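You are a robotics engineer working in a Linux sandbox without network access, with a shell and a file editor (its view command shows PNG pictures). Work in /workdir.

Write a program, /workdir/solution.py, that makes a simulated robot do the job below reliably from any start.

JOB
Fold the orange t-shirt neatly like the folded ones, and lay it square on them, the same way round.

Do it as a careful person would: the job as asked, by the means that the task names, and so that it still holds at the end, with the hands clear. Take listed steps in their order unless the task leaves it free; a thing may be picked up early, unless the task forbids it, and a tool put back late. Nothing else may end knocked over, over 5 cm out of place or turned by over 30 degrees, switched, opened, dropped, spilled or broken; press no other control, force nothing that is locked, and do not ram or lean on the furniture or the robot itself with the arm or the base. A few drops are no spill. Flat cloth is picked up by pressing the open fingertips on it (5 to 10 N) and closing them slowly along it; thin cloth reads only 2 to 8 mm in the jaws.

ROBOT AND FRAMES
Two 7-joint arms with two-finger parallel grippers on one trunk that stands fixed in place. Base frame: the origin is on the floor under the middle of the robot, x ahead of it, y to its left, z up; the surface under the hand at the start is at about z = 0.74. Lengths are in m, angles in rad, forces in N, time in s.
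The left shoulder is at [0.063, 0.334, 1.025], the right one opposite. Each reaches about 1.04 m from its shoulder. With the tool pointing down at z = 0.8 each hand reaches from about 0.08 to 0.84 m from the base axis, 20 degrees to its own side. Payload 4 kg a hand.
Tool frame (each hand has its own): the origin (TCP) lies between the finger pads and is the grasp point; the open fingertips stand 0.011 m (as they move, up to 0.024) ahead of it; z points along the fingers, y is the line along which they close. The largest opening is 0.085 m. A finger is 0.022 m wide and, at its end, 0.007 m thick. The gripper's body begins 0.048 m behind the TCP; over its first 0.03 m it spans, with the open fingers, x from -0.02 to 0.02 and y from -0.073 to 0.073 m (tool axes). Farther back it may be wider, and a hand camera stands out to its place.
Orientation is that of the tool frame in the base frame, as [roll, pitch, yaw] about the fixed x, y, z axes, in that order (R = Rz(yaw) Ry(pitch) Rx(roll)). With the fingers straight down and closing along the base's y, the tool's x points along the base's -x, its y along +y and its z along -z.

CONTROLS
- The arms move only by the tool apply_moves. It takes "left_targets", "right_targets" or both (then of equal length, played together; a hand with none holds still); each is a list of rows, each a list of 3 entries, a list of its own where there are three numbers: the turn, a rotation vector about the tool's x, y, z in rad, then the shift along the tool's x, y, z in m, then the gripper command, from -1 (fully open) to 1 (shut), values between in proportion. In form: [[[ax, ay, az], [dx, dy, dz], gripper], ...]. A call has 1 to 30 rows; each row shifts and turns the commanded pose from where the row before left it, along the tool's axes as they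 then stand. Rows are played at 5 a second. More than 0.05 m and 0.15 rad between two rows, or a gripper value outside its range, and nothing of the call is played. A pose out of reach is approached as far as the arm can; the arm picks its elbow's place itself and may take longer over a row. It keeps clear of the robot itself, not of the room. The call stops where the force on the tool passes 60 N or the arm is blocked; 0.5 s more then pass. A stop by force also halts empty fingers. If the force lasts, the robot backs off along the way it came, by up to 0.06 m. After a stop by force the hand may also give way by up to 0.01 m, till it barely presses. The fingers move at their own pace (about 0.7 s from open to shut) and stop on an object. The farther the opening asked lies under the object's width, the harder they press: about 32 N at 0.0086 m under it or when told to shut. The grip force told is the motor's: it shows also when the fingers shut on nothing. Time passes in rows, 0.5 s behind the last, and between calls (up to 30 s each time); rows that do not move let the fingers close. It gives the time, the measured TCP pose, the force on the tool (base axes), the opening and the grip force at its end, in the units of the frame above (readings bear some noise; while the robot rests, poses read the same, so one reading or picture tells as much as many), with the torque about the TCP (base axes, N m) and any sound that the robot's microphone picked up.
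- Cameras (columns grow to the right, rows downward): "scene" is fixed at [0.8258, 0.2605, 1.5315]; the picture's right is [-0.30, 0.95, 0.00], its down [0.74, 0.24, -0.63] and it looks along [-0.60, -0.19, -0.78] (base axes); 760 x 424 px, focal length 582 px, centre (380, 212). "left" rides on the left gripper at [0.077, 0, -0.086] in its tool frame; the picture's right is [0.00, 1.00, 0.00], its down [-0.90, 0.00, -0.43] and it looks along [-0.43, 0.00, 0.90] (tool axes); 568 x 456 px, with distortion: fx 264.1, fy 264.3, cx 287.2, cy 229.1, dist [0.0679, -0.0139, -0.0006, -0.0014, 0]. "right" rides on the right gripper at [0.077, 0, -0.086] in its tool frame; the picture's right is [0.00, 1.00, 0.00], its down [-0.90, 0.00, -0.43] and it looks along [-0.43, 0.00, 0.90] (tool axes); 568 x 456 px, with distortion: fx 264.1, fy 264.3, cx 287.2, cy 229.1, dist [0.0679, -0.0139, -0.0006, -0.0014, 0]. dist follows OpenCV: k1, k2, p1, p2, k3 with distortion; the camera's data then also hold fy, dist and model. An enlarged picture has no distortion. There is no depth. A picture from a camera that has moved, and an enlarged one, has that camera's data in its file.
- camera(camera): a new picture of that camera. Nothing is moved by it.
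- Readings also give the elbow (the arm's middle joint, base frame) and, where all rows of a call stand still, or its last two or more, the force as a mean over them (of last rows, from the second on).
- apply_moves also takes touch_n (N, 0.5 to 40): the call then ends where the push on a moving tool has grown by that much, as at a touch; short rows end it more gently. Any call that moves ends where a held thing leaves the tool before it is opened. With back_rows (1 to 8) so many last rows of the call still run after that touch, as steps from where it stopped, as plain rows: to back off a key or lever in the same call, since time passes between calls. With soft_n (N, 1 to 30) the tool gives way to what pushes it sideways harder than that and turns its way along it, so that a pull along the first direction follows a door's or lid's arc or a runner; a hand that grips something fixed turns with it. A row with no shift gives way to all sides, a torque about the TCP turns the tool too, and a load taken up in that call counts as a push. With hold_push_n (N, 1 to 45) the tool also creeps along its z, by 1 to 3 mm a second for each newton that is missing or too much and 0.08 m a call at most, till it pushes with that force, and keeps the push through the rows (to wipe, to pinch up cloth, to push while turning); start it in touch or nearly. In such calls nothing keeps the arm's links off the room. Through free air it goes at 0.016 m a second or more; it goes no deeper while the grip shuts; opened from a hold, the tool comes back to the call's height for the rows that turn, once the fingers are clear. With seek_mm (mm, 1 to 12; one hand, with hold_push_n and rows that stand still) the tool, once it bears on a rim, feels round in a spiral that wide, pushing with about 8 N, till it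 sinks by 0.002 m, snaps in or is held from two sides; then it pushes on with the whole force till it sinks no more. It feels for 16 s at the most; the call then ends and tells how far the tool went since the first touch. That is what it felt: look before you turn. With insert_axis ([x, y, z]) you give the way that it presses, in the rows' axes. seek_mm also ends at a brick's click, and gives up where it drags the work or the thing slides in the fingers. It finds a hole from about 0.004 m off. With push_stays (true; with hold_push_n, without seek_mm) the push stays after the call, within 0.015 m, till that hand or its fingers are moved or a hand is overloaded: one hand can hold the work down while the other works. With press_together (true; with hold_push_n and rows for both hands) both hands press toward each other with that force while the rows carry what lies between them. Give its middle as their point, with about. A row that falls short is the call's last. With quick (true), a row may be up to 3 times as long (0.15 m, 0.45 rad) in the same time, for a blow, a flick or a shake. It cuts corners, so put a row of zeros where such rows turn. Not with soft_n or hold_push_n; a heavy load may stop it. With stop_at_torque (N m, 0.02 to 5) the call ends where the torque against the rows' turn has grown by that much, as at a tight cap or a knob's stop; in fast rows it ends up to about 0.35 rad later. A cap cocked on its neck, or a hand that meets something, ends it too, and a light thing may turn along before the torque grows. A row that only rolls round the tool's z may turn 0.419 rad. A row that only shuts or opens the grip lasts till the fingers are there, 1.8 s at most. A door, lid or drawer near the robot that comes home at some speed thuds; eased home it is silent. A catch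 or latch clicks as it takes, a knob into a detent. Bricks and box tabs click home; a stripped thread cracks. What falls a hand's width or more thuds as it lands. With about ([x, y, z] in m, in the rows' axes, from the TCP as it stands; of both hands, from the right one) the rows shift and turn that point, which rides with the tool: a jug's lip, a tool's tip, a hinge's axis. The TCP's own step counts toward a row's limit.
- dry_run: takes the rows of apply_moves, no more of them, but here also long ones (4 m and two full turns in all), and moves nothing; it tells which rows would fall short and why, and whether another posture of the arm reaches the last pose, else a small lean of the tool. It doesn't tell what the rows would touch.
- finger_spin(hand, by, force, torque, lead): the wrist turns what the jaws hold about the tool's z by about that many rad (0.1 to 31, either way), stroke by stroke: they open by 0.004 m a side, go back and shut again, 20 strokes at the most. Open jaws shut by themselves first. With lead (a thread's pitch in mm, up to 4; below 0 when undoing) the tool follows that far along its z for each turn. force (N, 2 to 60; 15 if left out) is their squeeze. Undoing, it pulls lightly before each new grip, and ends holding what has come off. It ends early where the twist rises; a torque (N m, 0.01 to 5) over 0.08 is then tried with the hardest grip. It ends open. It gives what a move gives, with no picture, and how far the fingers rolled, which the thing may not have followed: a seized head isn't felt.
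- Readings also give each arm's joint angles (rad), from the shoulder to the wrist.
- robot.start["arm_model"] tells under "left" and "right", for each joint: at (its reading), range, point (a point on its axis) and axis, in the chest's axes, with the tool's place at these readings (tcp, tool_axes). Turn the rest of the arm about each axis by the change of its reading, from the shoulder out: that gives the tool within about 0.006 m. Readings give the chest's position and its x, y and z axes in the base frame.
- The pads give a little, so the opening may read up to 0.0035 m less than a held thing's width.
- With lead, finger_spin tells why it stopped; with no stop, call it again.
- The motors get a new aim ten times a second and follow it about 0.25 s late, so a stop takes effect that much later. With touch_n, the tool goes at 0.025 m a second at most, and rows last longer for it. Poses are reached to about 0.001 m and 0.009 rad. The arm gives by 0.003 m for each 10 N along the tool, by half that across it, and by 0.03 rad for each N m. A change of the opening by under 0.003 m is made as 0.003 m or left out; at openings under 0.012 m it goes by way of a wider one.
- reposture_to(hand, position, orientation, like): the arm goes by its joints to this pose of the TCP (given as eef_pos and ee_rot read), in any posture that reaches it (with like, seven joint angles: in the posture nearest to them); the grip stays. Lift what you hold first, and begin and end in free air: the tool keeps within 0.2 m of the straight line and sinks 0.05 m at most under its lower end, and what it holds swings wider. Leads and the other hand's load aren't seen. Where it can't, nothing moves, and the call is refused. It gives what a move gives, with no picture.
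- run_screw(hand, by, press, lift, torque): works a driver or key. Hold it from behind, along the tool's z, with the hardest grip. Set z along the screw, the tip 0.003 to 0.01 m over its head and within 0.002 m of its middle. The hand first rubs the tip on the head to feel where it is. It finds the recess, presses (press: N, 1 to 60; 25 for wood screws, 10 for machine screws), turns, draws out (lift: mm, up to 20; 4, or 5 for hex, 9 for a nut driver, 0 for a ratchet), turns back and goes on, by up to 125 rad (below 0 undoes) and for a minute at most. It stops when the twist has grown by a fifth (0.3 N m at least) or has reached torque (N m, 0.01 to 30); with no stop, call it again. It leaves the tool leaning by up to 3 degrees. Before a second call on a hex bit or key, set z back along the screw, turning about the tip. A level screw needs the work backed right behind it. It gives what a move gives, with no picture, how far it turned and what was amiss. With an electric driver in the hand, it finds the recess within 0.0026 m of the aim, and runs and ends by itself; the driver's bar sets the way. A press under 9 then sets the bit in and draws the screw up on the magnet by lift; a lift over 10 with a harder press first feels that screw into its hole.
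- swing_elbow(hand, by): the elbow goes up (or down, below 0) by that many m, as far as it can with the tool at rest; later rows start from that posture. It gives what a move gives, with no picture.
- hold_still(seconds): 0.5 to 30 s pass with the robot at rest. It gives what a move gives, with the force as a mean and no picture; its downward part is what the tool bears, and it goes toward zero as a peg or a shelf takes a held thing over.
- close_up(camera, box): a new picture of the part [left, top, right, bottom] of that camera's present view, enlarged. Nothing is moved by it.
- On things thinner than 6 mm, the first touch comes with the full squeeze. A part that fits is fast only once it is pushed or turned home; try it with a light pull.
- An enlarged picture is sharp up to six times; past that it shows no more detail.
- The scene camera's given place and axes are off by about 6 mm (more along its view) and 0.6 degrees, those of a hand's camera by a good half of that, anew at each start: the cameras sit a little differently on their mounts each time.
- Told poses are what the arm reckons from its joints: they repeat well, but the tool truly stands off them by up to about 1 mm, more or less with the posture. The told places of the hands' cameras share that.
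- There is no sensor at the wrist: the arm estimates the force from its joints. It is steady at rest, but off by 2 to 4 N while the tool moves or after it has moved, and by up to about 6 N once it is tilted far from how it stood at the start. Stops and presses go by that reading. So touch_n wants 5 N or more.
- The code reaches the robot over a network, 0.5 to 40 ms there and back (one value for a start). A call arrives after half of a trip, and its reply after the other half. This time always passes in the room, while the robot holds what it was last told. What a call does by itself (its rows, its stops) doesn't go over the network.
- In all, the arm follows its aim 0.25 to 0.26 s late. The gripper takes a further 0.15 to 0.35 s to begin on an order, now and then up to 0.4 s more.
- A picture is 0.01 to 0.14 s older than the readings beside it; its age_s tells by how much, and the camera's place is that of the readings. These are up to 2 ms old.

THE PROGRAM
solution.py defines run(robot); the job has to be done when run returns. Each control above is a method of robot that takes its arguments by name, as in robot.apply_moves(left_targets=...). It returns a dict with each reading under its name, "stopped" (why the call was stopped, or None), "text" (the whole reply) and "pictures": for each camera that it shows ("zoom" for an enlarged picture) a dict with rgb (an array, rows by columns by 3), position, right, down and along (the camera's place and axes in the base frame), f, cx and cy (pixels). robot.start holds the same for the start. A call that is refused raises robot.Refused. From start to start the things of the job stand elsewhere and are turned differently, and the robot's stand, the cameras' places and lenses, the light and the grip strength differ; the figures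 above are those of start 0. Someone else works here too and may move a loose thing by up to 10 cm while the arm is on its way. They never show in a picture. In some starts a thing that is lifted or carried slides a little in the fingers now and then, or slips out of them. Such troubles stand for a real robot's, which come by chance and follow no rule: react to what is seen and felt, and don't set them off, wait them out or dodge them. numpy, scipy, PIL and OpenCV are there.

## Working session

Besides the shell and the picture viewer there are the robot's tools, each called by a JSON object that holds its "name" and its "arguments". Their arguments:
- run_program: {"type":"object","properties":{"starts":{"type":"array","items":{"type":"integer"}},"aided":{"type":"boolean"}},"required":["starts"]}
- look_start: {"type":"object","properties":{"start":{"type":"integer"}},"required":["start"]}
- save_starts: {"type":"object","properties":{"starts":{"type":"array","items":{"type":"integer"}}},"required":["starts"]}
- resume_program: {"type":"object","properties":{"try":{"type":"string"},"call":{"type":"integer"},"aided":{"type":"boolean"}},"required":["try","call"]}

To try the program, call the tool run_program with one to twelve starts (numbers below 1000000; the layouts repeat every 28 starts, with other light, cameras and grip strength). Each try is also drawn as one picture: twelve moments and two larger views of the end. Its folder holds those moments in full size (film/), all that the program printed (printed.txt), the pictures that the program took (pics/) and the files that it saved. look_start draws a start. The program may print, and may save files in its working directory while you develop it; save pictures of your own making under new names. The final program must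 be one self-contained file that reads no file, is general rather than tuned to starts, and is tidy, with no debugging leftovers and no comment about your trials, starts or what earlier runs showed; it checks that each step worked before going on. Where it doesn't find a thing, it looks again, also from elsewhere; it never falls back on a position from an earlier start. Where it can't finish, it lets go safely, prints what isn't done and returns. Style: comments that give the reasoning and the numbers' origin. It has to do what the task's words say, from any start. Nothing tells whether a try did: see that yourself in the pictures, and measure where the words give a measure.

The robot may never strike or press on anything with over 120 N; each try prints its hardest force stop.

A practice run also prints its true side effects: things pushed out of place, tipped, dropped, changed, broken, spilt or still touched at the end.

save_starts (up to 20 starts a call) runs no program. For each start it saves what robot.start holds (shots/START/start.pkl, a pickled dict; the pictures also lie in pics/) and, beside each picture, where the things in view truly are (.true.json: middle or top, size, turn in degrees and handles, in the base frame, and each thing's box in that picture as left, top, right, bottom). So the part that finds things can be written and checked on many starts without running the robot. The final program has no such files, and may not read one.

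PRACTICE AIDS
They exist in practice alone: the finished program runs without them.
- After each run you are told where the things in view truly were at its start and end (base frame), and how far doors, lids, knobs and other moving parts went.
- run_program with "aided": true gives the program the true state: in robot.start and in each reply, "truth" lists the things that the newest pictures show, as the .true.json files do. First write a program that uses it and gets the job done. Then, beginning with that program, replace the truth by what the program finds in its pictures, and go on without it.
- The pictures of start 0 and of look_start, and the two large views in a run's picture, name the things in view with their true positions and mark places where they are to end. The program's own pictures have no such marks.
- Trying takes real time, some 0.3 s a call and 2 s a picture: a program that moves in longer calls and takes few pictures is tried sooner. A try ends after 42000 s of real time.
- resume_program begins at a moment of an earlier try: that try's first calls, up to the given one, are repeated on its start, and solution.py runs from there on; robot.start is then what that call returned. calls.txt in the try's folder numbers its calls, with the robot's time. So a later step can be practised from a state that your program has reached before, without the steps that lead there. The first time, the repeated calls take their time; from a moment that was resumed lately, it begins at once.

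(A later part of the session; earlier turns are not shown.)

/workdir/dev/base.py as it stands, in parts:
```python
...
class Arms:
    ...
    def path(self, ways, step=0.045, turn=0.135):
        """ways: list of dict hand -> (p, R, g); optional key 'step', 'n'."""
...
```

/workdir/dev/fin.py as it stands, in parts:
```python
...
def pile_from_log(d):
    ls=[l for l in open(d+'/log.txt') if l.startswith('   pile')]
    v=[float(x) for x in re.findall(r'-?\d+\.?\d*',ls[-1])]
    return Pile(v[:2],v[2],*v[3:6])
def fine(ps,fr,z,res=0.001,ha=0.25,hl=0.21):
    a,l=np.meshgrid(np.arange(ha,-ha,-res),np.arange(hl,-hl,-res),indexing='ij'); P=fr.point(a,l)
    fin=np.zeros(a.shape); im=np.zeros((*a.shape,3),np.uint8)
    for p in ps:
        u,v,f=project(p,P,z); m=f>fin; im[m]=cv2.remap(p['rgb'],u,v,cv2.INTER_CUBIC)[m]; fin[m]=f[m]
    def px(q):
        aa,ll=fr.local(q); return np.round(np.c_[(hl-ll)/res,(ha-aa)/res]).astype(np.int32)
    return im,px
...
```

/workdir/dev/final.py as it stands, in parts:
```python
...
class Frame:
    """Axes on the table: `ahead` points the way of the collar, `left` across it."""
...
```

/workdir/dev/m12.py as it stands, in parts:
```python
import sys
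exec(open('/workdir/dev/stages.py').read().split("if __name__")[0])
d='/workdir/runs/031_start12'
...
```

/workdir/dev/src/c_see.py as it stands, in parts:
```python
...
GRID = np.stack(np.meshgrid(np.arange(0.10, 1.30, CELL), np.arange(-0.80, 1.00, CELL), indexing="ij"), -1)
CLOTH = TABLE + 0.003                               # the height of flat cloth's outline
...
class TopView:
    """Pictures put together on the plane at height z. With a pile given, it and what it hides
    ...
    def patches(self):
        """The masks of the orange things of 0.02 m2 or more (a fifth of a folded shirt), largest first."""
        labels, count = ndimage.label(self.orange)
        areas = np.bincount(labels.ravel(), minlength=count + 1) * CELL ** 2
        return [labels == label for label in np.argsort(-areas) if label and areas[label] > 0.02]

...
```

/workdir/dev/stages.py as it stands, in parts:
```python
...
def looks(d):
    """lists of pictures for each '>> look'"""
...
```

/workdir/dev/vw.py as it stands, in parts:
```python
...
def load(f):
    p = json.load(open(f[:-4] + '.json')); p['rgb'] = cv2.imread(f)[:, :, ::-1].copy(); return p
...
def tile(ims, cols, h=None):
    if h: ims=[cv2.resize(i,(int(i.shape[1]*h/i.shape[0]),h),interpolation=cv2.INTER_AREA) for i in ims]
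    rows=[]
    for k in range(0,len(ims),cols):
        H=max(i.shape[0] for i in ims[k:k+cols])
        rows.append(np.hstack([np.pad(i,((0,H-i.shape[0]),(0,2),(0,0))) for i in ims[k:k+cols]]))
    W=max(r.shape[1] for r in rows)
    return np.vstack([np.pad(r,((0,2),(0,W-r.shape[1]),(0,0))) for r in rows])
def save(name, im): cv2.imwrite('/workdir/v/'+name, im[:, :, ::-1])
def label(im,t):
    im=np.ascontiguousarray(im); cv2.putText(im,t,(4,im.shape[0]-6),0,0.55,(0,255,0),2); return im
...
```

```bash
cd /workdir; awk '/>> fold_onto_pile/{f=1} f' runs/039_start4047/log.txt | grep -v "^       T" | cut -c1-420 | head -70
```

```text
>> fold_onto_pile
>> take
   option 1 right 0.214 0.019 [(np.float64(0.094), 54, np.float64(60.0)), (np.float64(0.0), 0, np.float64(0.0))] 0.365 0.5 0.335
   option 1 left 0.092 0.006 [(np.float64(0.0), 0, np.float64(0.0)), (np.float64(0.0), 48, np.float64(60.0))] 0.365 0.5 0.335
   option -1 right 0.072 0.002 [(np.float64(0.0), 12, np.float64(39.0)), (np.float64(0.0), 18, np.float64(21.0))] 0.365 0.5 0.326
   option -1 left 0.044 0.004 [(np.float64(0.0), 0, np.float64(0.0)), (np.float64(0.0), 0, np.float64(3.0))] 0.365 0.5 0.326
#126 [ 2693s] t=221.8 apply7 l [0.67, 0.272, 0.963] w=0.0699 F=[-1.0, 1.2, -1.2] r [0.516, -0.33, 1.203] w=0.0847 F=[1.3, -2.5, 0.4] 
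       J [0.14, 0.79, 0.11, 0.92, -0.08, 1.42, -0.05] [0.2, 0.25, 0.3, 1.09, -0.09, 1.66, 0.07]
#127 [ 2696s] t=222.9 apply3 l [0.671, 0.273, 0.855] w=0.0699 F=[0.6, 0.6, 1.9] r [0.516, -0.33, 1.203] w=0.0847 F=[-0.6, -1.7, 0.4] 
       J [0.14, 0.88, 0.1, 1.11, -0.09, 1.16, -0.04] [0.2, 0.25, 0.3, 1.09, -0.09, 1.66, 0.07]
#128 [ 2708s] t=226.9 repos0 l [0.67, 0.273, 0.855] w=0.0699 F=[0.3, 0.0, 2.4] r [0.354, 0.168, 0.965] w=0.0847 F=[-0.5, -1.8, -0.1] 
       J [0.14, 0.88, 0.1, 1.11, -0.09, 1.15, -0.04] [1.08, 0.68, 0.03, 1.14, 0.03, 1.3, -1.05]
#129 [ 2710s] t=227.8 apply2 l [0.67, 0.273, 0.855] w=0.0699 F=[0.3, 0.0, 2.4] r [0.354, 0.166, 0.964] w=0.0699 F=[-1.5, -1.4, -0.3] 
       J [0.14, 0.88, 0.1, 1.11, -0.09, 1.15, -0.04] [1.07, 0.67, 0.03, 1.16, 0.03, 1.28, -1.05]
#130 [ 2714s] t=228.7 apply4 l [0.67, 0.273, 0.855] w=0.0699 F=[0.4, 0.2, 1.4] r [0.373, 0.2, 0.929] w=0.0699 F=[-2.7, -1.7, -2.5] ['right hand out of reach, approached as far as the arm can: row 2 (row 2: the arm would meet the other arm; short by 0.029 m and 0.0 rad)']
       J [0.14, 0.88, 0.1, 1.11, -0.09, 1.15, -0.04] [1.07, 0.8, 0.03, 1.02, 0.02, 1.29, -1.05]
#131 [ 2718s] t=229.4 apply3 l [0.67, 0.273, 0.855] w=0.0699 F=[0.4, 0.2, 1.3] r [0.374, 0.2, 0.929] w=0.0699 F=[-2.0, -1.8, -2.2] ['right hand out of reach, approached as far as the arm can: row 1 (row 1: the arm would meet the other arm; short by 0.035 m and 0.0 rad)']
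       J [0.14, 0.88, 0.1, 1.11, -0.09, 1.15, -0.04] [1.07, 0.8, 0.03, 1.02, 0.02, 1.29, -1.05]
#132 [ 2720s] t=230.1 apply3 l [0.67, 0.273, 0.855] w=0.0699 F=[0.3, 0.3, 1.4] r [0.374, 0.2, 0.929] w=0.0699 F=[-2.0, -1.8, -2.1] ['right hand out of reach, approached as far as the arm can: row 1 (row 1: the arm would meet the other arm; short by 0.037 m and 0.0 rad)']
       J [0.14, 0.88, 0.1, 1.11, -0.09, 1.15, -0.04] [1.07, 0.8, 0.03, 1.02, 0.02, 1.29, -1.05]
#133 [ 2722s] t=230.8 apply3 l [0.67, 0.273, 0.855] w=0.0699 F=[0.4, 0.3, 1.4] r [0.374, 0.2, 0.929] w=0.0699 F=[-2.0, -1.8, -2.0] ['right hand out of reach, approached as far as the arm can: row 1 (row 1: the arm would meet the other arm; short by 0.037 m and 0.0 rad)']
       J [0.14, 0.88, 0.1, 1.11, -0.09, 1.15, -0.04] [1.07, 0.8, 0.03, 1.02, 0.02, 1.29, -1.05]
#134 [ 2724s] t=231.5 apply3 l [0.67, 0.273, 0.855] w=0.0699 F=[0.4, 0.3, 1.4] r [0.374, 0.2, 0.929] w=0.0699 F=[-1.9, -1.8, -2.1] ['right hand out of reach, approached as far as the arm can: row 1 (row 1: the arm would meet the other arm; short by 0.037 m and 0.0 rad)']
       J [0.14, 0.88, 0.1, 1.11, -0.09, 1.15, -0.04] [1.07, 0.8, 0.03, 1.02, 0.02, 1.29, -1.05]
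#135 [ 2727s] t=232.2 apply3 l [0.67, 0.273, 0.855] w=0.0699 F=[0.4, 0.2, 1.4] r [0.374, 0.2, 0.929] w=0.0699 F=[-2.1, -1.8, -2.1] ['right hand out of reach, approached as far as the arm can: row 1 (row 1: the arm would meet the other arm; short by 0.037 m and 0.0 rad)']
       J [0.14, 0.88, 0.1, 1.11, -0.09, 1.15, -0.04] [1.07, 0.8, 0.03, 1.02, 0.02, 1.29, -1.05]
>> put_down
#136 [ 2732s] t=233.9 apply6 l [0.675, 0.243, 0.89] w=0.0353 F=[0.5, 0.9, -0.3] r [0.378, 0.17, 0.964] w=0.035 F=[-0.7, -0.6, -0.7] 
       J [0.17, 0.87, 0.07, 1.02, -0.06, 1.26, -0.11] [1.04, 0.72, 0.03, 1.08, 0.03, 1.32, -1.02]
#137 [ 2738s] t=236.4 apply6 l [0.675, 0.244, 0.97] w=0.0353 F=[0.4, 0.7, -0.8] r [0.382, -0.049, 1.044] w=0.035 F=[0.4, -1.1, -0.2] 
       J [0.17, 0.82, 0.07, 0.86, -0.05, 1.47, -0.12] [0.78, 0.26, 0.05, 1.56, 0.02, 1.28, -0.74]
>> follow_pile
#138 [ 2746s] t=238.9 apply10 l [0.517, 0.508, 1.202] w=0.0851 F=[1.7, -0.2, -0.9] r [0.382, -0.049, 1.044] w=0.035 F=[-1.8, -0.1, -0.6] 
       J [-0.35, 0.35, 0.12, 0.94, -0.12, 1.72, 0.43] [0.78, 0.26, 0.05, 1.56, 0.02, 1.28, -0.74]
#139 [ 2753s] t=241.5 apply6 l [0.517, 0.508, 1.202] w=0.0851 F=[2.2, 0.1, -0.1] r [0.507, 0.043, 1.184] w=0.0851 F=[-2.4, -1.8, -1.5] 
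       J [-0.35, 0.35, 0.12, 0.94, -0.11, 1.71, 0.43] [0.8, 0.6, 0.08, 0.6, 0.1, 1.78, -0.7]
#140 camera right
#141 [ 2760s] t=243.0 apply5 l [0.517, 0.508, 1.202] w=0.0851 F=[2.2, -1.2, -0.5] r [0.509, -0.117, 1.185] w=0.0851 F=[0.1, -0.1, -1.2] 
       J [-0.35, 0.35, 0.12, 0.94, -0.11, 1.71, 0.43] [0.57, 0.3, 0.09, 1.08, 0.08, 1.56, -0.48]
#142 camera right
   pile None [0.602 0.058] 8.4 [0.355 0.282 0.775] table 0.3220000000000002 1.140000000000001
>> look
#143 [ 2767s] t=245.1 apply6 l [0.517, 0.508, 1.202] w=0.0851 F=[1.9, -0.9, 1.1] r [0.518, -0.33, 1.202] w=0.0851 F=[-1.3, -1.5, 0.8] 
       J [-0.35, 0.35, 0.12, 0.94, -0.11, 1.71, 0.43] [0.14, 0.25, 0.21, 1.09, -0.06, 1.66, 0.05]
#144 [ 2772s] t=247.0 apply3 l [0.557, 0.446, 1.204] w=0.0851 F=[0.8, 0.0, -0.2] r [0.518, -0.329, 1.202] w=0.0851 F=[-0.9, -1.0, 1.3] 
       J [-0.21, 0.4, 0.1, 0.86, -0.09, 1.73, 0.27] [0.14, 0.25, 0.21, 1.09, -0.06, 1.66, 0.05]
#145 camera left
#146 [ 2779s] t=249.5 apply6 l [0.338, 0.446, 1.204] w=0.0851 F=[0.4, 0.6, -1.2] r [0.518, -0.33, 1.202] w=0.0851 F=[-0.8, -1.4, -0.6] 
       J [-0.3, -0.12, 0.14, 1.48, -0.05, 1.65, 0.44] [0.14, 0.25, 0.21, 1.09, -0.06, 1.66, 0.05]
#147 camera left
#148 [ 2787s] t=252.1 apply10 l [0.719, 0.412, 1.168] w=0.0851 F=[1.5, -1.3, -0.1] r [0.518, -0.33, 1.202] w=0.0851 F=[-1.0, -2.3, -0.8] 
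       J [-0.13, 0.58, 0.06, 0.75, -0.11, 1.4, 0.18] [0.14, 0.25, 0.21, 1.09, -0.06, 1.66, 0.05]
#149 camera left
>> fold_onto_pile
>> take
   option 1 right 0.212 0.018 [(np.float64(0.093), 54, np.float64(60.0)), (np.float64(0.0), 0, np.float64(0.0))] 0.364 0.4 0.334
   option 1 left 0.092 0.006 [(np.float64(0.0), 0, np.float64(0.0)), (np.float64(0.0), 48, np.float64(60.0))] 0.364 0.4 0.334
   option -1 right 0.072 0.002 [(np.float64(0.0), 12, np.float64(39.0)), (np.float64(0.0), 18, np.float64(21.0))] 0.364 0.4 0.324
   option -1 left 0.144 0.004 [(np.float64(0.0), 0, np.float64(0.0)), (np.float64(0.0), 0, np.float64(3.0))] 0.364 0.4 0.324
#150 [ 2796s] t=255.4 apply10 l [0.475, 0.727, 1.175] w=0.0851 F=[1.2, -0.1, 0.6] r [0.518, -0.329, 1.202] w=0.0851 F=[-1.6, -1.0, -0.3] 
       J [-0.83, 0.54, 0.09, 0.74, -0.24, 1.69, 0.84] [0.14, 0.25, 0.21, 1.08, -0.06, 1.66, 0.05]
#151 [ 2807s] t=259.2 apply16 l [0.475, 0.726, 1.176] w=0.0851 F=[-0.1, -0.4, -0.4] r [0.651, 0.256, 0.966] w=0.0703 F=[-2.3, 0.3, 1.1] 
       J [-0.83, 0.54, 0.09, 0.74, -0.24, 1.69, 0.84] [0.99, 1.04, 0.2, 0.62, 0.3, 0.98, -0.82]
#152 [ 2810s] t=260.3 apply3 l [0.475, 0.726, 1.176] w=0.0851 F=[-0.2, -1.3, -0.8] r [0.666, 0.27, 0.859] w=0.0703 F=[-1.1, 0.3, 0.1] 
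       J [-0.83, 0.54, 0.09, 0.74, -0.24, 1.69, 0.84] [1.0, 1.19, 0.23, 0.65, 0.32, 0.81, -0.91]
#153 [ 2822s] t=263.6 apply13 l [0.333, 0.284, 0.968] w=0.0703 F=[0.5, 1.1, -0.6] r [0.665, 0.269, 0.856] w=0.0703 F=[-0.8, -1.7, -0.6] 
       J [-0.49, -0.22, -0.74, 2.33, 0.08, 0.67, -0.63] [0.99, 1.2, 0.23, 0.65, 0.32, 0.81, -0.91]
#154 [ 2825s] t=264.6 repos0 l [0.337, 0.284, 0.967] w=0.0703 F=[0.6, -0.1, 1.2] r [0.665, 0.269, 0.856] w=0.0703 F=[-0.9, -1.8, -1.2] 
       J [-0.56, -0.21, -0.79, 2.33, 0.06, 0.66, -0.6] [0.99, 1.2, 0.23, 0.65, 0.32, 0.81, -0.91]
#155 [ 2834s] t=267.0 apply4 l [0.416, 0.27, 0.856] w=0.0703 F=[0.8, -0.8, 0.3] r [0.665, 0.269, 0.856] w=0.0703 F=[-0.7, -1.2, 0.7] 
```

```bash
cd /workdir; awk '/>> fold_onto_pile/{f=1} f' runs/039_start4055/log.txt | grep -v "^       [TJ]" | cut -c1-300 | head -50; python dev/fin.py 039
```

```text
>> fold_onto_pile
>> take
   option 1 right 0.007 0.007 [(np.float64(0.0), 0, np.float64(9.0)), (np.float64(0.0), 0, np.float64(0.0))] 0.373 0.0 0.341
   option 1 left 0.001 0.001 [(np.float64(0.0), 0, np.float64(0.0)), (np.float64(0.0), 0, np.float64(0.0))] 0.373 0.0 0.341
   option -1 right 0.048 0.008 [(np.float64(0.0), 0, np.float64(0.0)), (np.float64(0.0), 0, np.float64(0.0))] 0.373 0.0 0.343
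   option -1 left 0.043 0.003 [(np.float64(0.0), 0, np.float64(0.0)), (np.float64(0.0), 0, np.float64(0.0))] 0.373 0.0 0.343
#120 [ 2626s] t=214.4 apply7 l [0.565, 0.195, 0.964] w=0.0691 F=[2.1, 1.6, 0.5] r [0.517, -0.382, 1.204] w=0.0851 F=[-0.5, 0.1, 0.7] 
#121 [ 2629s] t=215.5 apply3 l [0.564, 0.193, 0.854] w=0.0691 F=[0.8, 1.1, -1.1] r [0.517, -0.382, 1.204] w=0.0851 F=[-0.2, 0.8, 1.1] 
#122 [ 2640s] t=219.6 apply15 l [0.564, 0.194, 0.854] w=0.0691 F=[0.4, 0.1, 0.4] r [0.288, 0.141, 0.965] w=0.0704 F=[-1.3, -0.1, 0.2] 
#123 [ 2645s] t=221.4 apply3 l [0.564, 0.194, 0.854] w=0.0691 F=[-0.6, 0.0, 0.4] r [0.315, 0.194, 0.854] w=0.0704 F=[-1.7, 0.6, 0.5] 
>> lies_as_seen
#124 camera left
#125 camera right
   seen True
#126 [ 2899s] t=228.0 apply16 l [0.564, 0.195, 0.794] w=0.0051 F=[-0.3, -0.2, 0.1] r [0.315, 0.194, 0.794] w=0.0077 F=[-1.5, 1.1, -2.1] 
#127 [ 3011s] t=230.6 apply5 l [0.564, 0.194, 0.814] w=0.0771 F=[0.2, -0.6, 0.8] r [0.315, 0.194, 0.794] w=0.0077 F=[-1.6, 1.0, -1.7] 
#128 [ 3276s] t=235.2 apply17 l [0.564, 0.194, 0.794] w=0.0077 F=[0.3, -0.6, -2.1] r [0.315, 0.194, 0.794] w=0.0077 F=[-1.8, 0.9, -1.6] 
   chosen 1 left
   grasps {'left': ([0.564, 0.194], 0, 0, np.float64(0.0)), 'right': ([0.315, 0.194], 0, 0, np.float64(0.0))}
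>> carry
#129 [ 3704s] t=240.4 apply23 l [0.584, -0.34, 1.238] w=0.0077 F=[0.3, 1.4, -2.1] r [0.335, -0.34, 1.247] w=0.007 F=[1.2, 1.6, -0.1] 
#130 camera scene
#131 camera left
#132 camera right
>> carry
#133 [ 3903s] t=243.2 apply11 l [0.562, -0.503, 1.04] w=0.0077 F=[-1.5, 2.7, -1.2] r [0.309, -0.502, 1.052] w=0.007 F=[1.5, 0.3, 2.2] 
#134 camera scene
#135 camera left
#136 camera right
>> carry
#137 [ 4124s] t=247.2 apply16 l [0.608, -0.25, 0.82] w=0.0077 F=[-3.1, -0.1, 1.1] r [0.349, -0.22, 0.82] w=0.0077 F=[0.7, -3.0, 4.2] 
#138 camera scene
#139 camera left
#140 camera right
#141 [ 4206s] t=249.0 apply6 l [0.613, -0.22, 0.853] w=0.0349 F=[1.3, 1.5, 0.1] r [0.352, -0.189, 0.854] w=0.0355 F=[-1.6, 0.0, -0.8] 
#142 [ 4241s] t=251.5 apply6 l [0.609, -0.206, 0.937] w=0.0349 F=[-0.7, 1.0, 0.2] r [0.353, -0.409, 0.933] w=0.0355 F=[-0.6, 0.9, -0.1] 
>> check_packet
#143 [ 4250s] t=255.2 apply15 l [0.518, 0.331, 1.202] w=0.0851 F=[-0.6, 0.0, -0.1] r [0.353, -0.409, 0.933] w=0.0355 F=[-0.5, 2.0, 0.3] 
#144 [ 4255s] t=257.3 apply8 l [0.518, 0.331, 1.202] w=0.0851 F=[0.6, 0.4, 0.0] r [0.436, -0.435, 1.202] w=0.0851 F=[-0.2, 1.2, 0.3] 
#145 camera right
#146 [ 4262s] t=259.6 apply5 l [0.518, 0.33, 1.202] w=0.0851 F=[-0.3, -0.8, -0.3] r [0.436, -0.275, 1.204] w=0.0851 F=[-0.2, 1.5, 0.2] 
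#147 camera right
#148 [ 4265s] t=260.6 apply1 l [0.518, 0.331, 1.202] w=0.0851 F=[-0.2, -0.7, -0.4] r [0.435, -0.274, 1.204] w=0.0851 F=[-0.5, 0.6, 1.0] 
#149 [ 4267s] t=261.4 apply1 l [0.518, 0.33, 1.202] w=0.0851 F=[-0.2, -0.8, -0.4] r [0.435, -0.274, 1.204] w=0.0851 F=[-0.6, 0.8, 1.0] 
#150 [ 4270s] t=262.1 apply1 l [0.518, 0.331, 1.202] w=0.0851 F=[-0.2, -0.8, -0.3] r [0.435, -0.274, 1.204] w=0.0851 F=[-0.5, 0.8, 1.0] 
#151 [ 4272s] t=262.8 apply1 l [0.518, 0.331, 1.202] w=0.0851 F=[-0.2, -0.8, -0.2] r [0.435, -0.274, 1.204] w=0.0851 F=[-0.6, 0.7, 1.0] Traceback (most recent call last):
  File "/workdir/dev/fin.py", line 27, in <module>
    pile=pile_from_log(d)
  File "/workdir/dev/fin.py", line 9, in pile_from_log
    v=[float(x) for x in re.findall(r'-?\d+\.?\d*',ls[-1])]
                                                   ~~^^^^
IndexError: list index out of range
```

View /workdir/v/p.jpg

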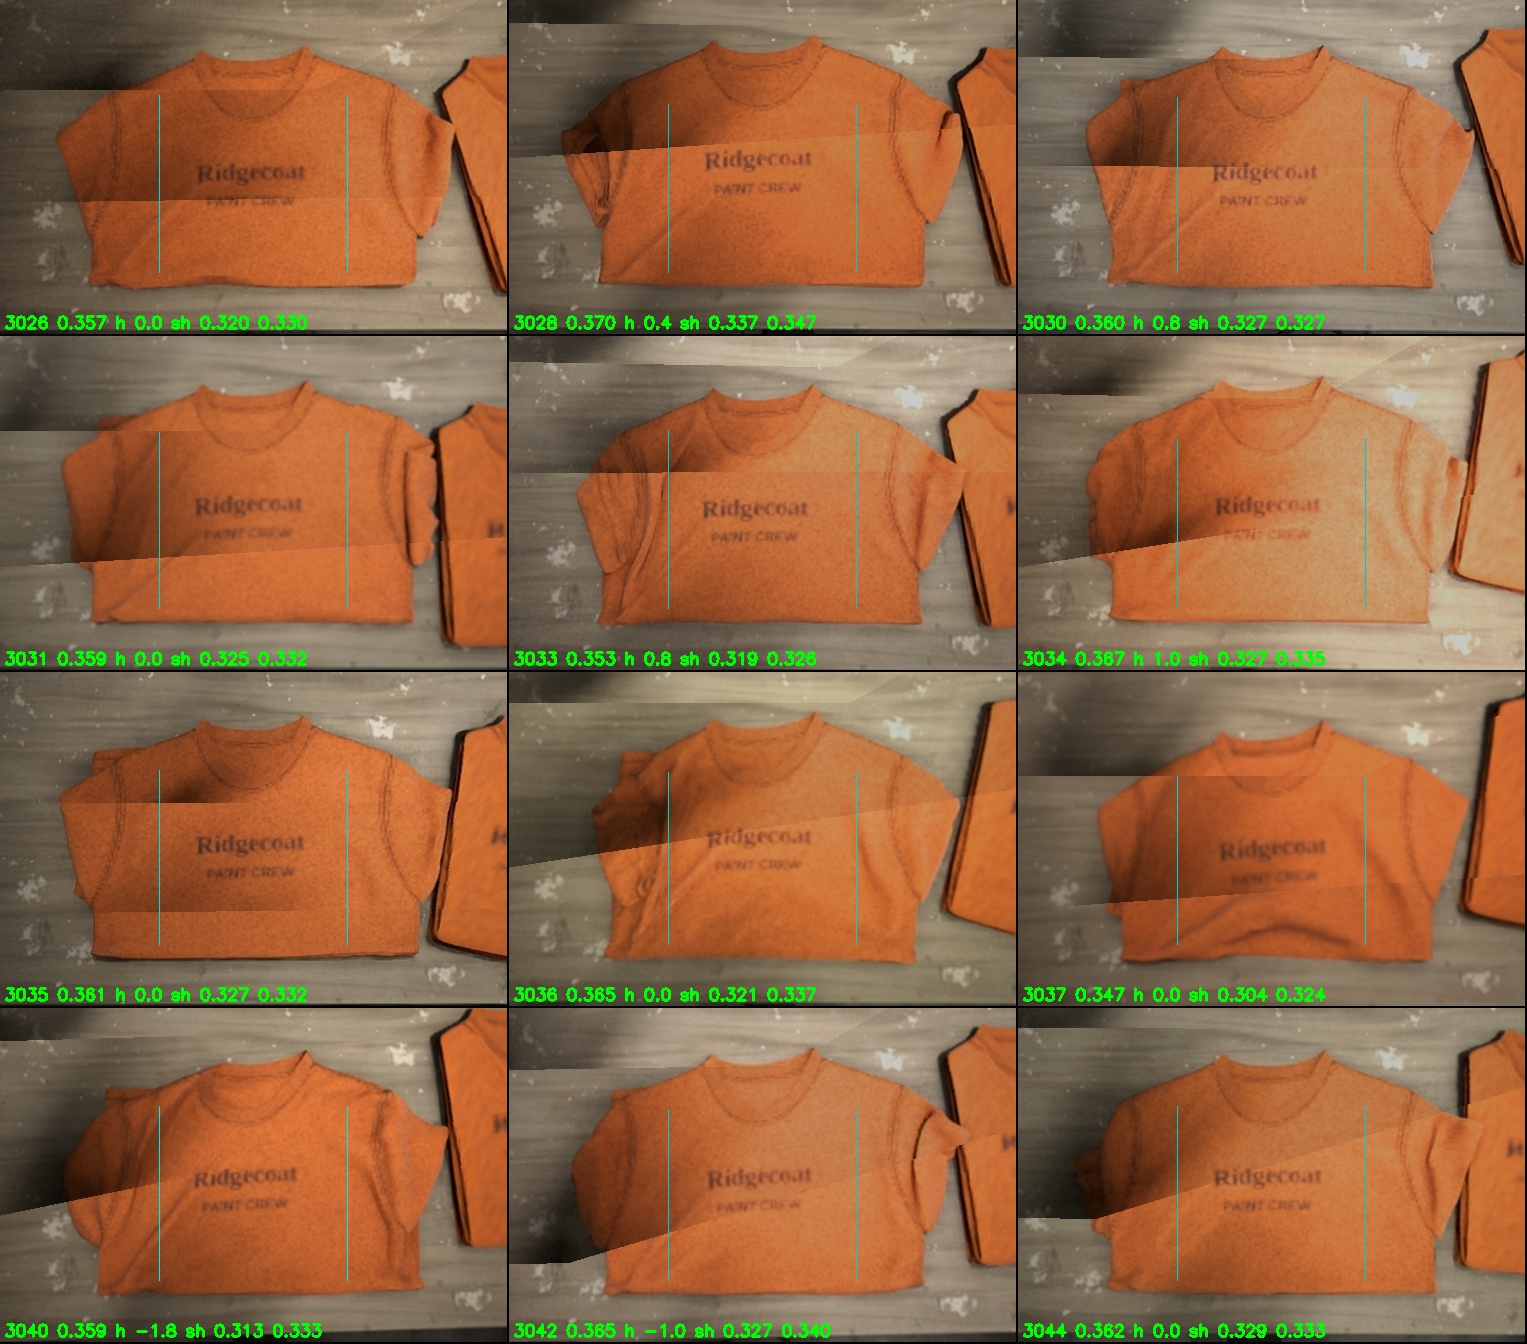

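```bash
cd /workdir; python dev/fin.py 039 4032 4033 4035 4037 4040 4046 4047 4049 4053 4055 4058; for d in runs/039_*; do echo $d $(awk '/>> fold_onto_pile/{f=1} f' $d/log.txt | grep -m1 "option 1 left" | awk '{print $(NF-2), $NF}') $(awk '/>> fold_onto_pile/{f=1} f' $d/log.txt | grep -A12 "seen " | grep "^#" | grep -o "w=0.00[0-9]*" | tr '\n' ' ') $(grep chosen $d/log.txt); done
```

```text
runs/039_start4032 0.369 0.324 w=0.006 w=0.0069 w=0.006 w=0.0069 chosen 1 left
runs/039_start4033 0.356 0.315 w=0.0061 w=0.0065 w=0.0061 w=0.0065 chosen 1 left
runs/039_start4035 0.36 0.322 w=0.0064 w=0.0068 w=0.0064 w=0.0068 chosen 1 left
runs/039_start4037 0.363 0.33 w=0.0084 w=0.0064 w=0.008 w=0.0064 chosen 1 left
runs/039_start4040 0.364 0.323 w=0.0076 w=0.0064 w=0.0076 w=0.0064 chosen 1 left
runs/039_start4046 0.358 0.326 w=0.0064 w=0.0067 w=0.0064 w=0.0067 w=0.0064 w=0.0067 chosen 1 right
runs/039_start4047 0.365 0.335 w=0.0068 w=0.0068 w=0.0068 w=0.0068 chosen -1 right
runs/039_start4049 0.358 0.316 w=0.0072 w=0.0072 w=0.0072 w=0.0072 chosen 1 left
runs/039_start4051
runs/039_start4053 0.361 0.324 w=0.0068 w=0.0068 w=0.0068 w=0.0068 chosen 1 right
runs/039_start4055 0.373 0.341 w=0.0051 w=0.0077 w=0.0077 w=0.0077 w=0.0077 chosen 1 left
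runs/039_start4058 0.361 0.32 w=0.0064 w=0.0076 w=0.0064 w=0.0076 chosen 1 right
```

View /workdir/v/p.jpg

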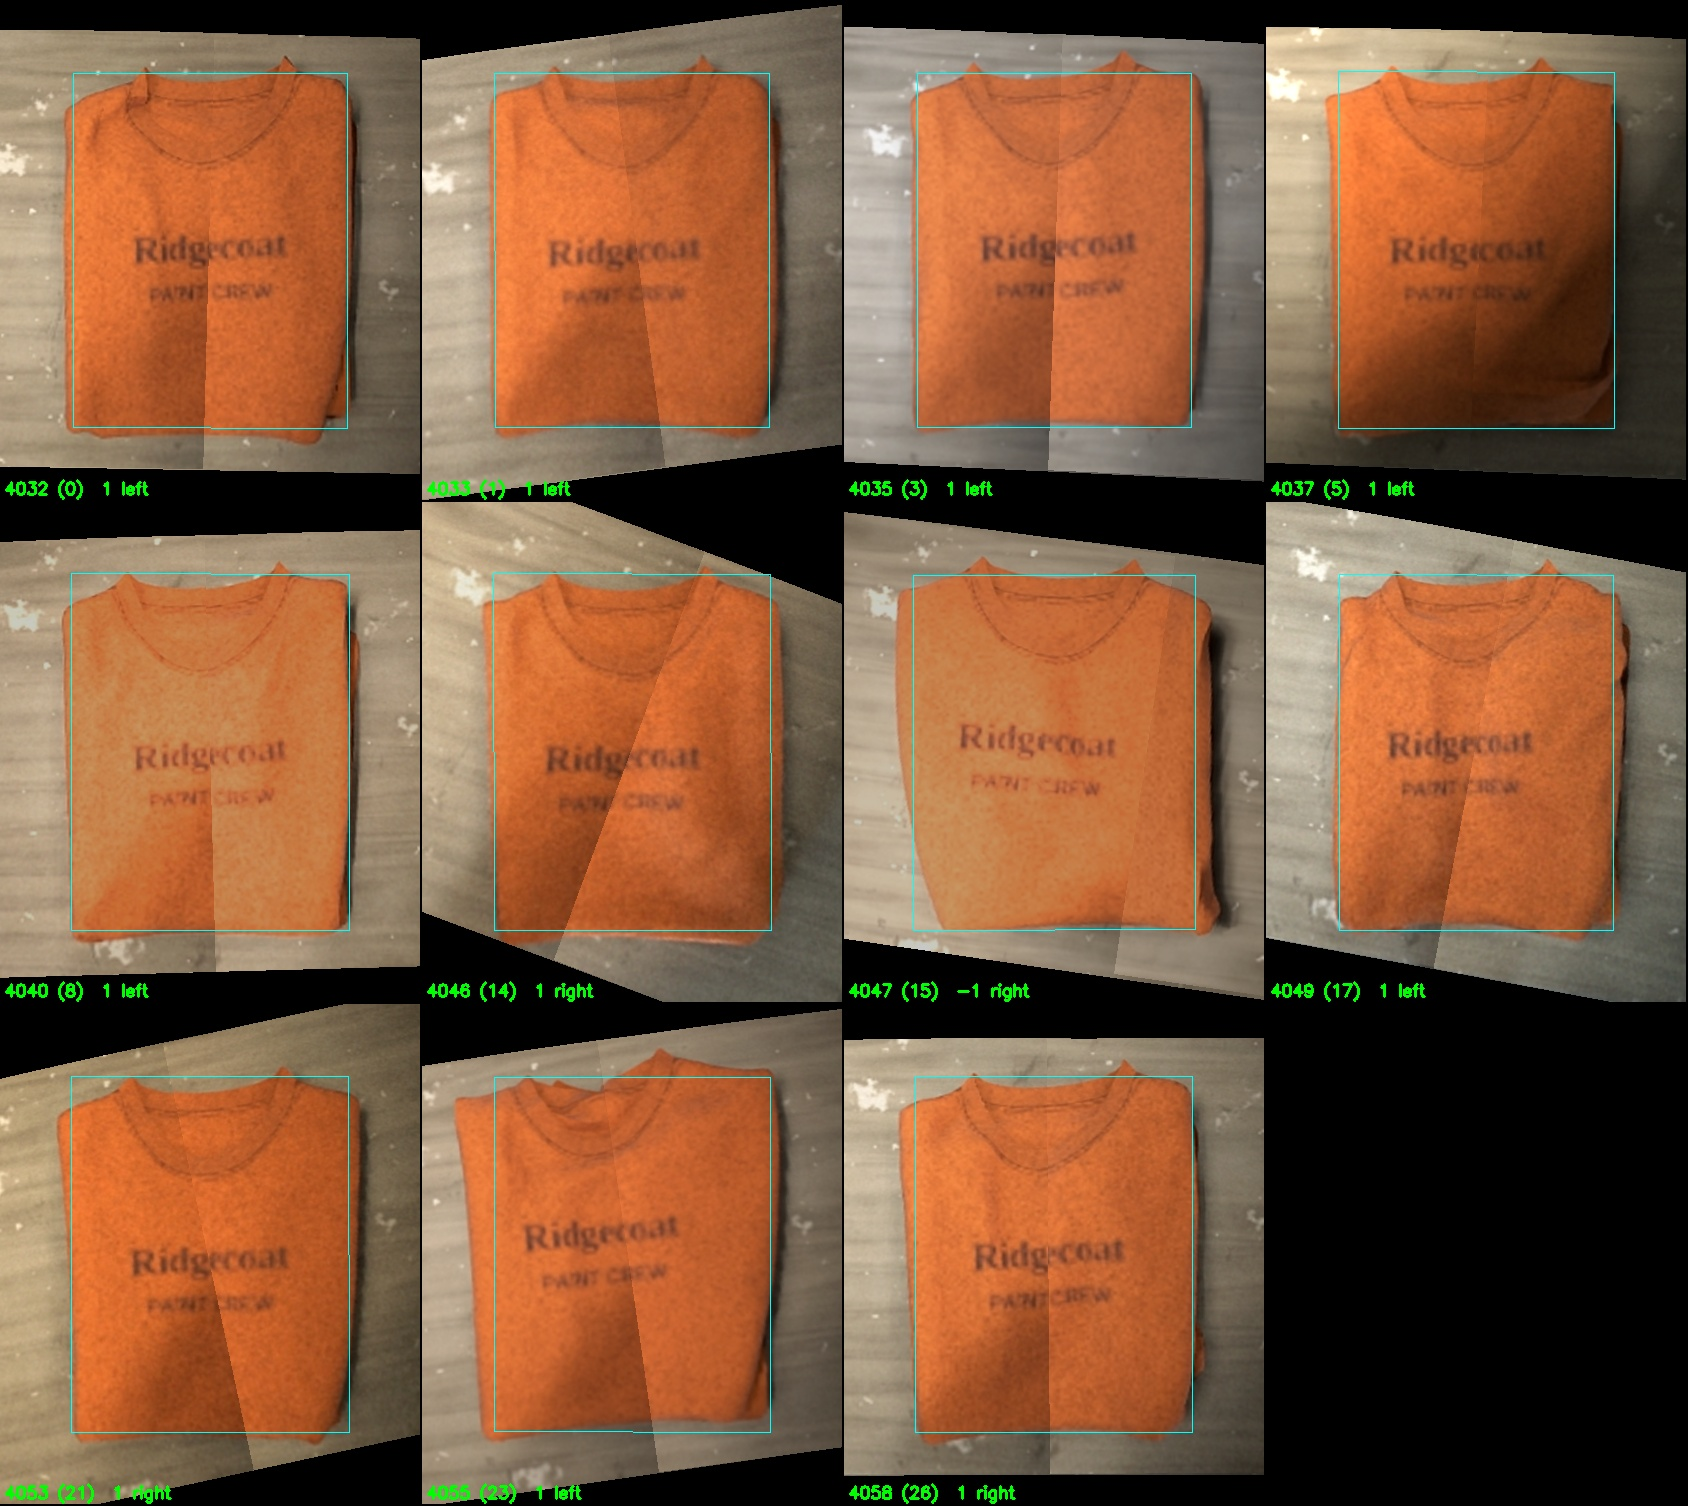

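```bash
cd /workdir; cat > dev/pinches.py <<'EOF'
import glob,re,sys
for d in sorted(glob.glob('/workdir/runs/0[23]*_start*')):
    try: T=open(d+'/log.txt').read()
    except: continue
    if '>> fold_onto_pile' not in T: continue
    t=T.split('>> fold_onto_pile')[-1]
    if 'seen' not in t or 'grasps' not in t: continue
    w=[re.findall(r'w=([\d.]+)',l) for l in t.split('seen ')[-1].split('grasps')[0].split('\n') if l.startswith('#') and 'w=' in l]
    o=re.findall(r'option 1 left.*\] (.*)',t)
    if len(w)>1 or min(map(float,w[0]))<0.006: print(d[14:],re.findall('chosen (.*)',t),o[-1:],w)
EOF
python dev/pinches.py; python dev/stages.py 2>&1 | tail -3; head -20 dev/stages.py
```

```text
020_start10 [] [] [['0.0043', '0.0043']]
020_start12 [] [] [['0.0044', '0.0044']]
020_start21 [] [] [['0.004', '0.0031']]
020_start3 [] [] [['0.0043', '0.0023']]
020_start4 [] [] [['0.0036', '0.0068']]
020_start5 [] [] [['0.0031', '0.0036']]
020_start7 [] [] [['0.0025', '0.004']]
020_start9 [] [] [['0.0031', '0.006']]
023_start26 [] [] [['0.0053', '0.005']]
025_start0 [] [] [['0.0064', '0.0052'], ['0.0064', '0.0776'], ['0.0064', '0.0068']]
026_start11 [] [] [['0.0067', '0.0048'], ['0.0067', '0.0773'], ['0.0067', '0.0057']]
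026_start15 [] [] [['0.0045', '0.0048']]
026_start19 [] [] [['0.0043', '0.0043']]
031_start13 ['1 right'] ['0.347 0.0 0.316'] [['0.0076', '0.0056']]
035_start1029 ['-1 right'] ['0.359 -0.5 0.326'] [['0.0063', '0.005'], ['0.0063', '0.0772'], ['0.0063', '0.0079']]
035_start1033 ['-1 right'] ['0.365 0.0 0.331'] [['0.0039', '0.0044'], ['0.0772', '0.0775'], ['0.0039', '0.0073'], ['0.0845', '0.0073'], ['0.0039', '0.0073']]
039_start4055 ['1 left'] ['0.373 0.0 0.341'] [['0.0051', '0.0077'], ['0.0771', '0.0077'], ['0.0077', '0.0077']]
    ds=sorted(glob.glob(f'/workdir/runs/{sys.argv[1]}_start*'),key=lambda d:int(d.split('start')[1]))
                                         ~~~~~~~~^^^
IndexError: list index out of range
# stages.py RUN k [starts]: top view at the k-th look of each run (k may be a list a,b,c)
import sys,re
exec(open('/workdir/dev/t1.py').read())
def looks(d):
    """lists of pictures for each '>> look'"""
    fs=sorted(glob.glob(d+'/pics/*.png')); fs=[f for f in fs if '/000_' not in f]
    out=[];cur=None;i=0
    for l in open(d+'/log.txt'):
        if l.startswith('>> '): 
            cur=[] ; out.append((l.split()[1],cur))
        elif re.match(r'#\d+ camera',l):
            if cur is not None and i<len(fs): cur.append(fs[i])
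            i+=1
    return out
if __name__=='__main__':
    out=[]
    ds=sorted(glob.glob(f'/workdir/runs/{sys.argv[1]}_start*'),key=lambda d:int(d.split('start')[1]))
    ks=[int(k) for k in sys.argv[2].split(',')]
    for d in ds:
        s=int(d.split('start')[1])
```

```bash
cd /workdir; cat > dev/t_55.py <<'EOF'
import sys,re
exec(open('/workdir/dev/stages.py').read().split("if __name__")[0])
exec(open('/workdir/dev/fin.py').read().split("if __name__")[0])
d='/workdir/runs/'+sys.argv[1]; L=looks(d)
lk=[f for n,f in L if n=='look']; out=[]
for k in (2,3):
    ps=[load(f) for f in lk[k][-3:]]; v=TopView(ps,pile=pile_from_log(d)); m=v.patches()[0]
    im,px=fine(ps,Frame(GRID[m].mean(0),0),CLOTH,0.0017,0.39,0.48); out.append(np.clip(im*(200/np.percentile(im[...,0],85)),0,255).astype(np.uint8))
fs=[f for n,fl in L[[i for i,(n,_) in enumerate(L) if n=='fold_onto_pile'][-1]:] for f in fl]
for f in fs[:11]:
    if 'scene' in f: continue
    out.append(label(load(f)['rgb'].copy(),os.path.basename(f)))
out=[cv2.resize(o,(565,456)) for o in out]
save('p.jpg',tile(out[:9],3))
EOF
python dev/t_55.py 039_start4055
```

```text
(no output)
```

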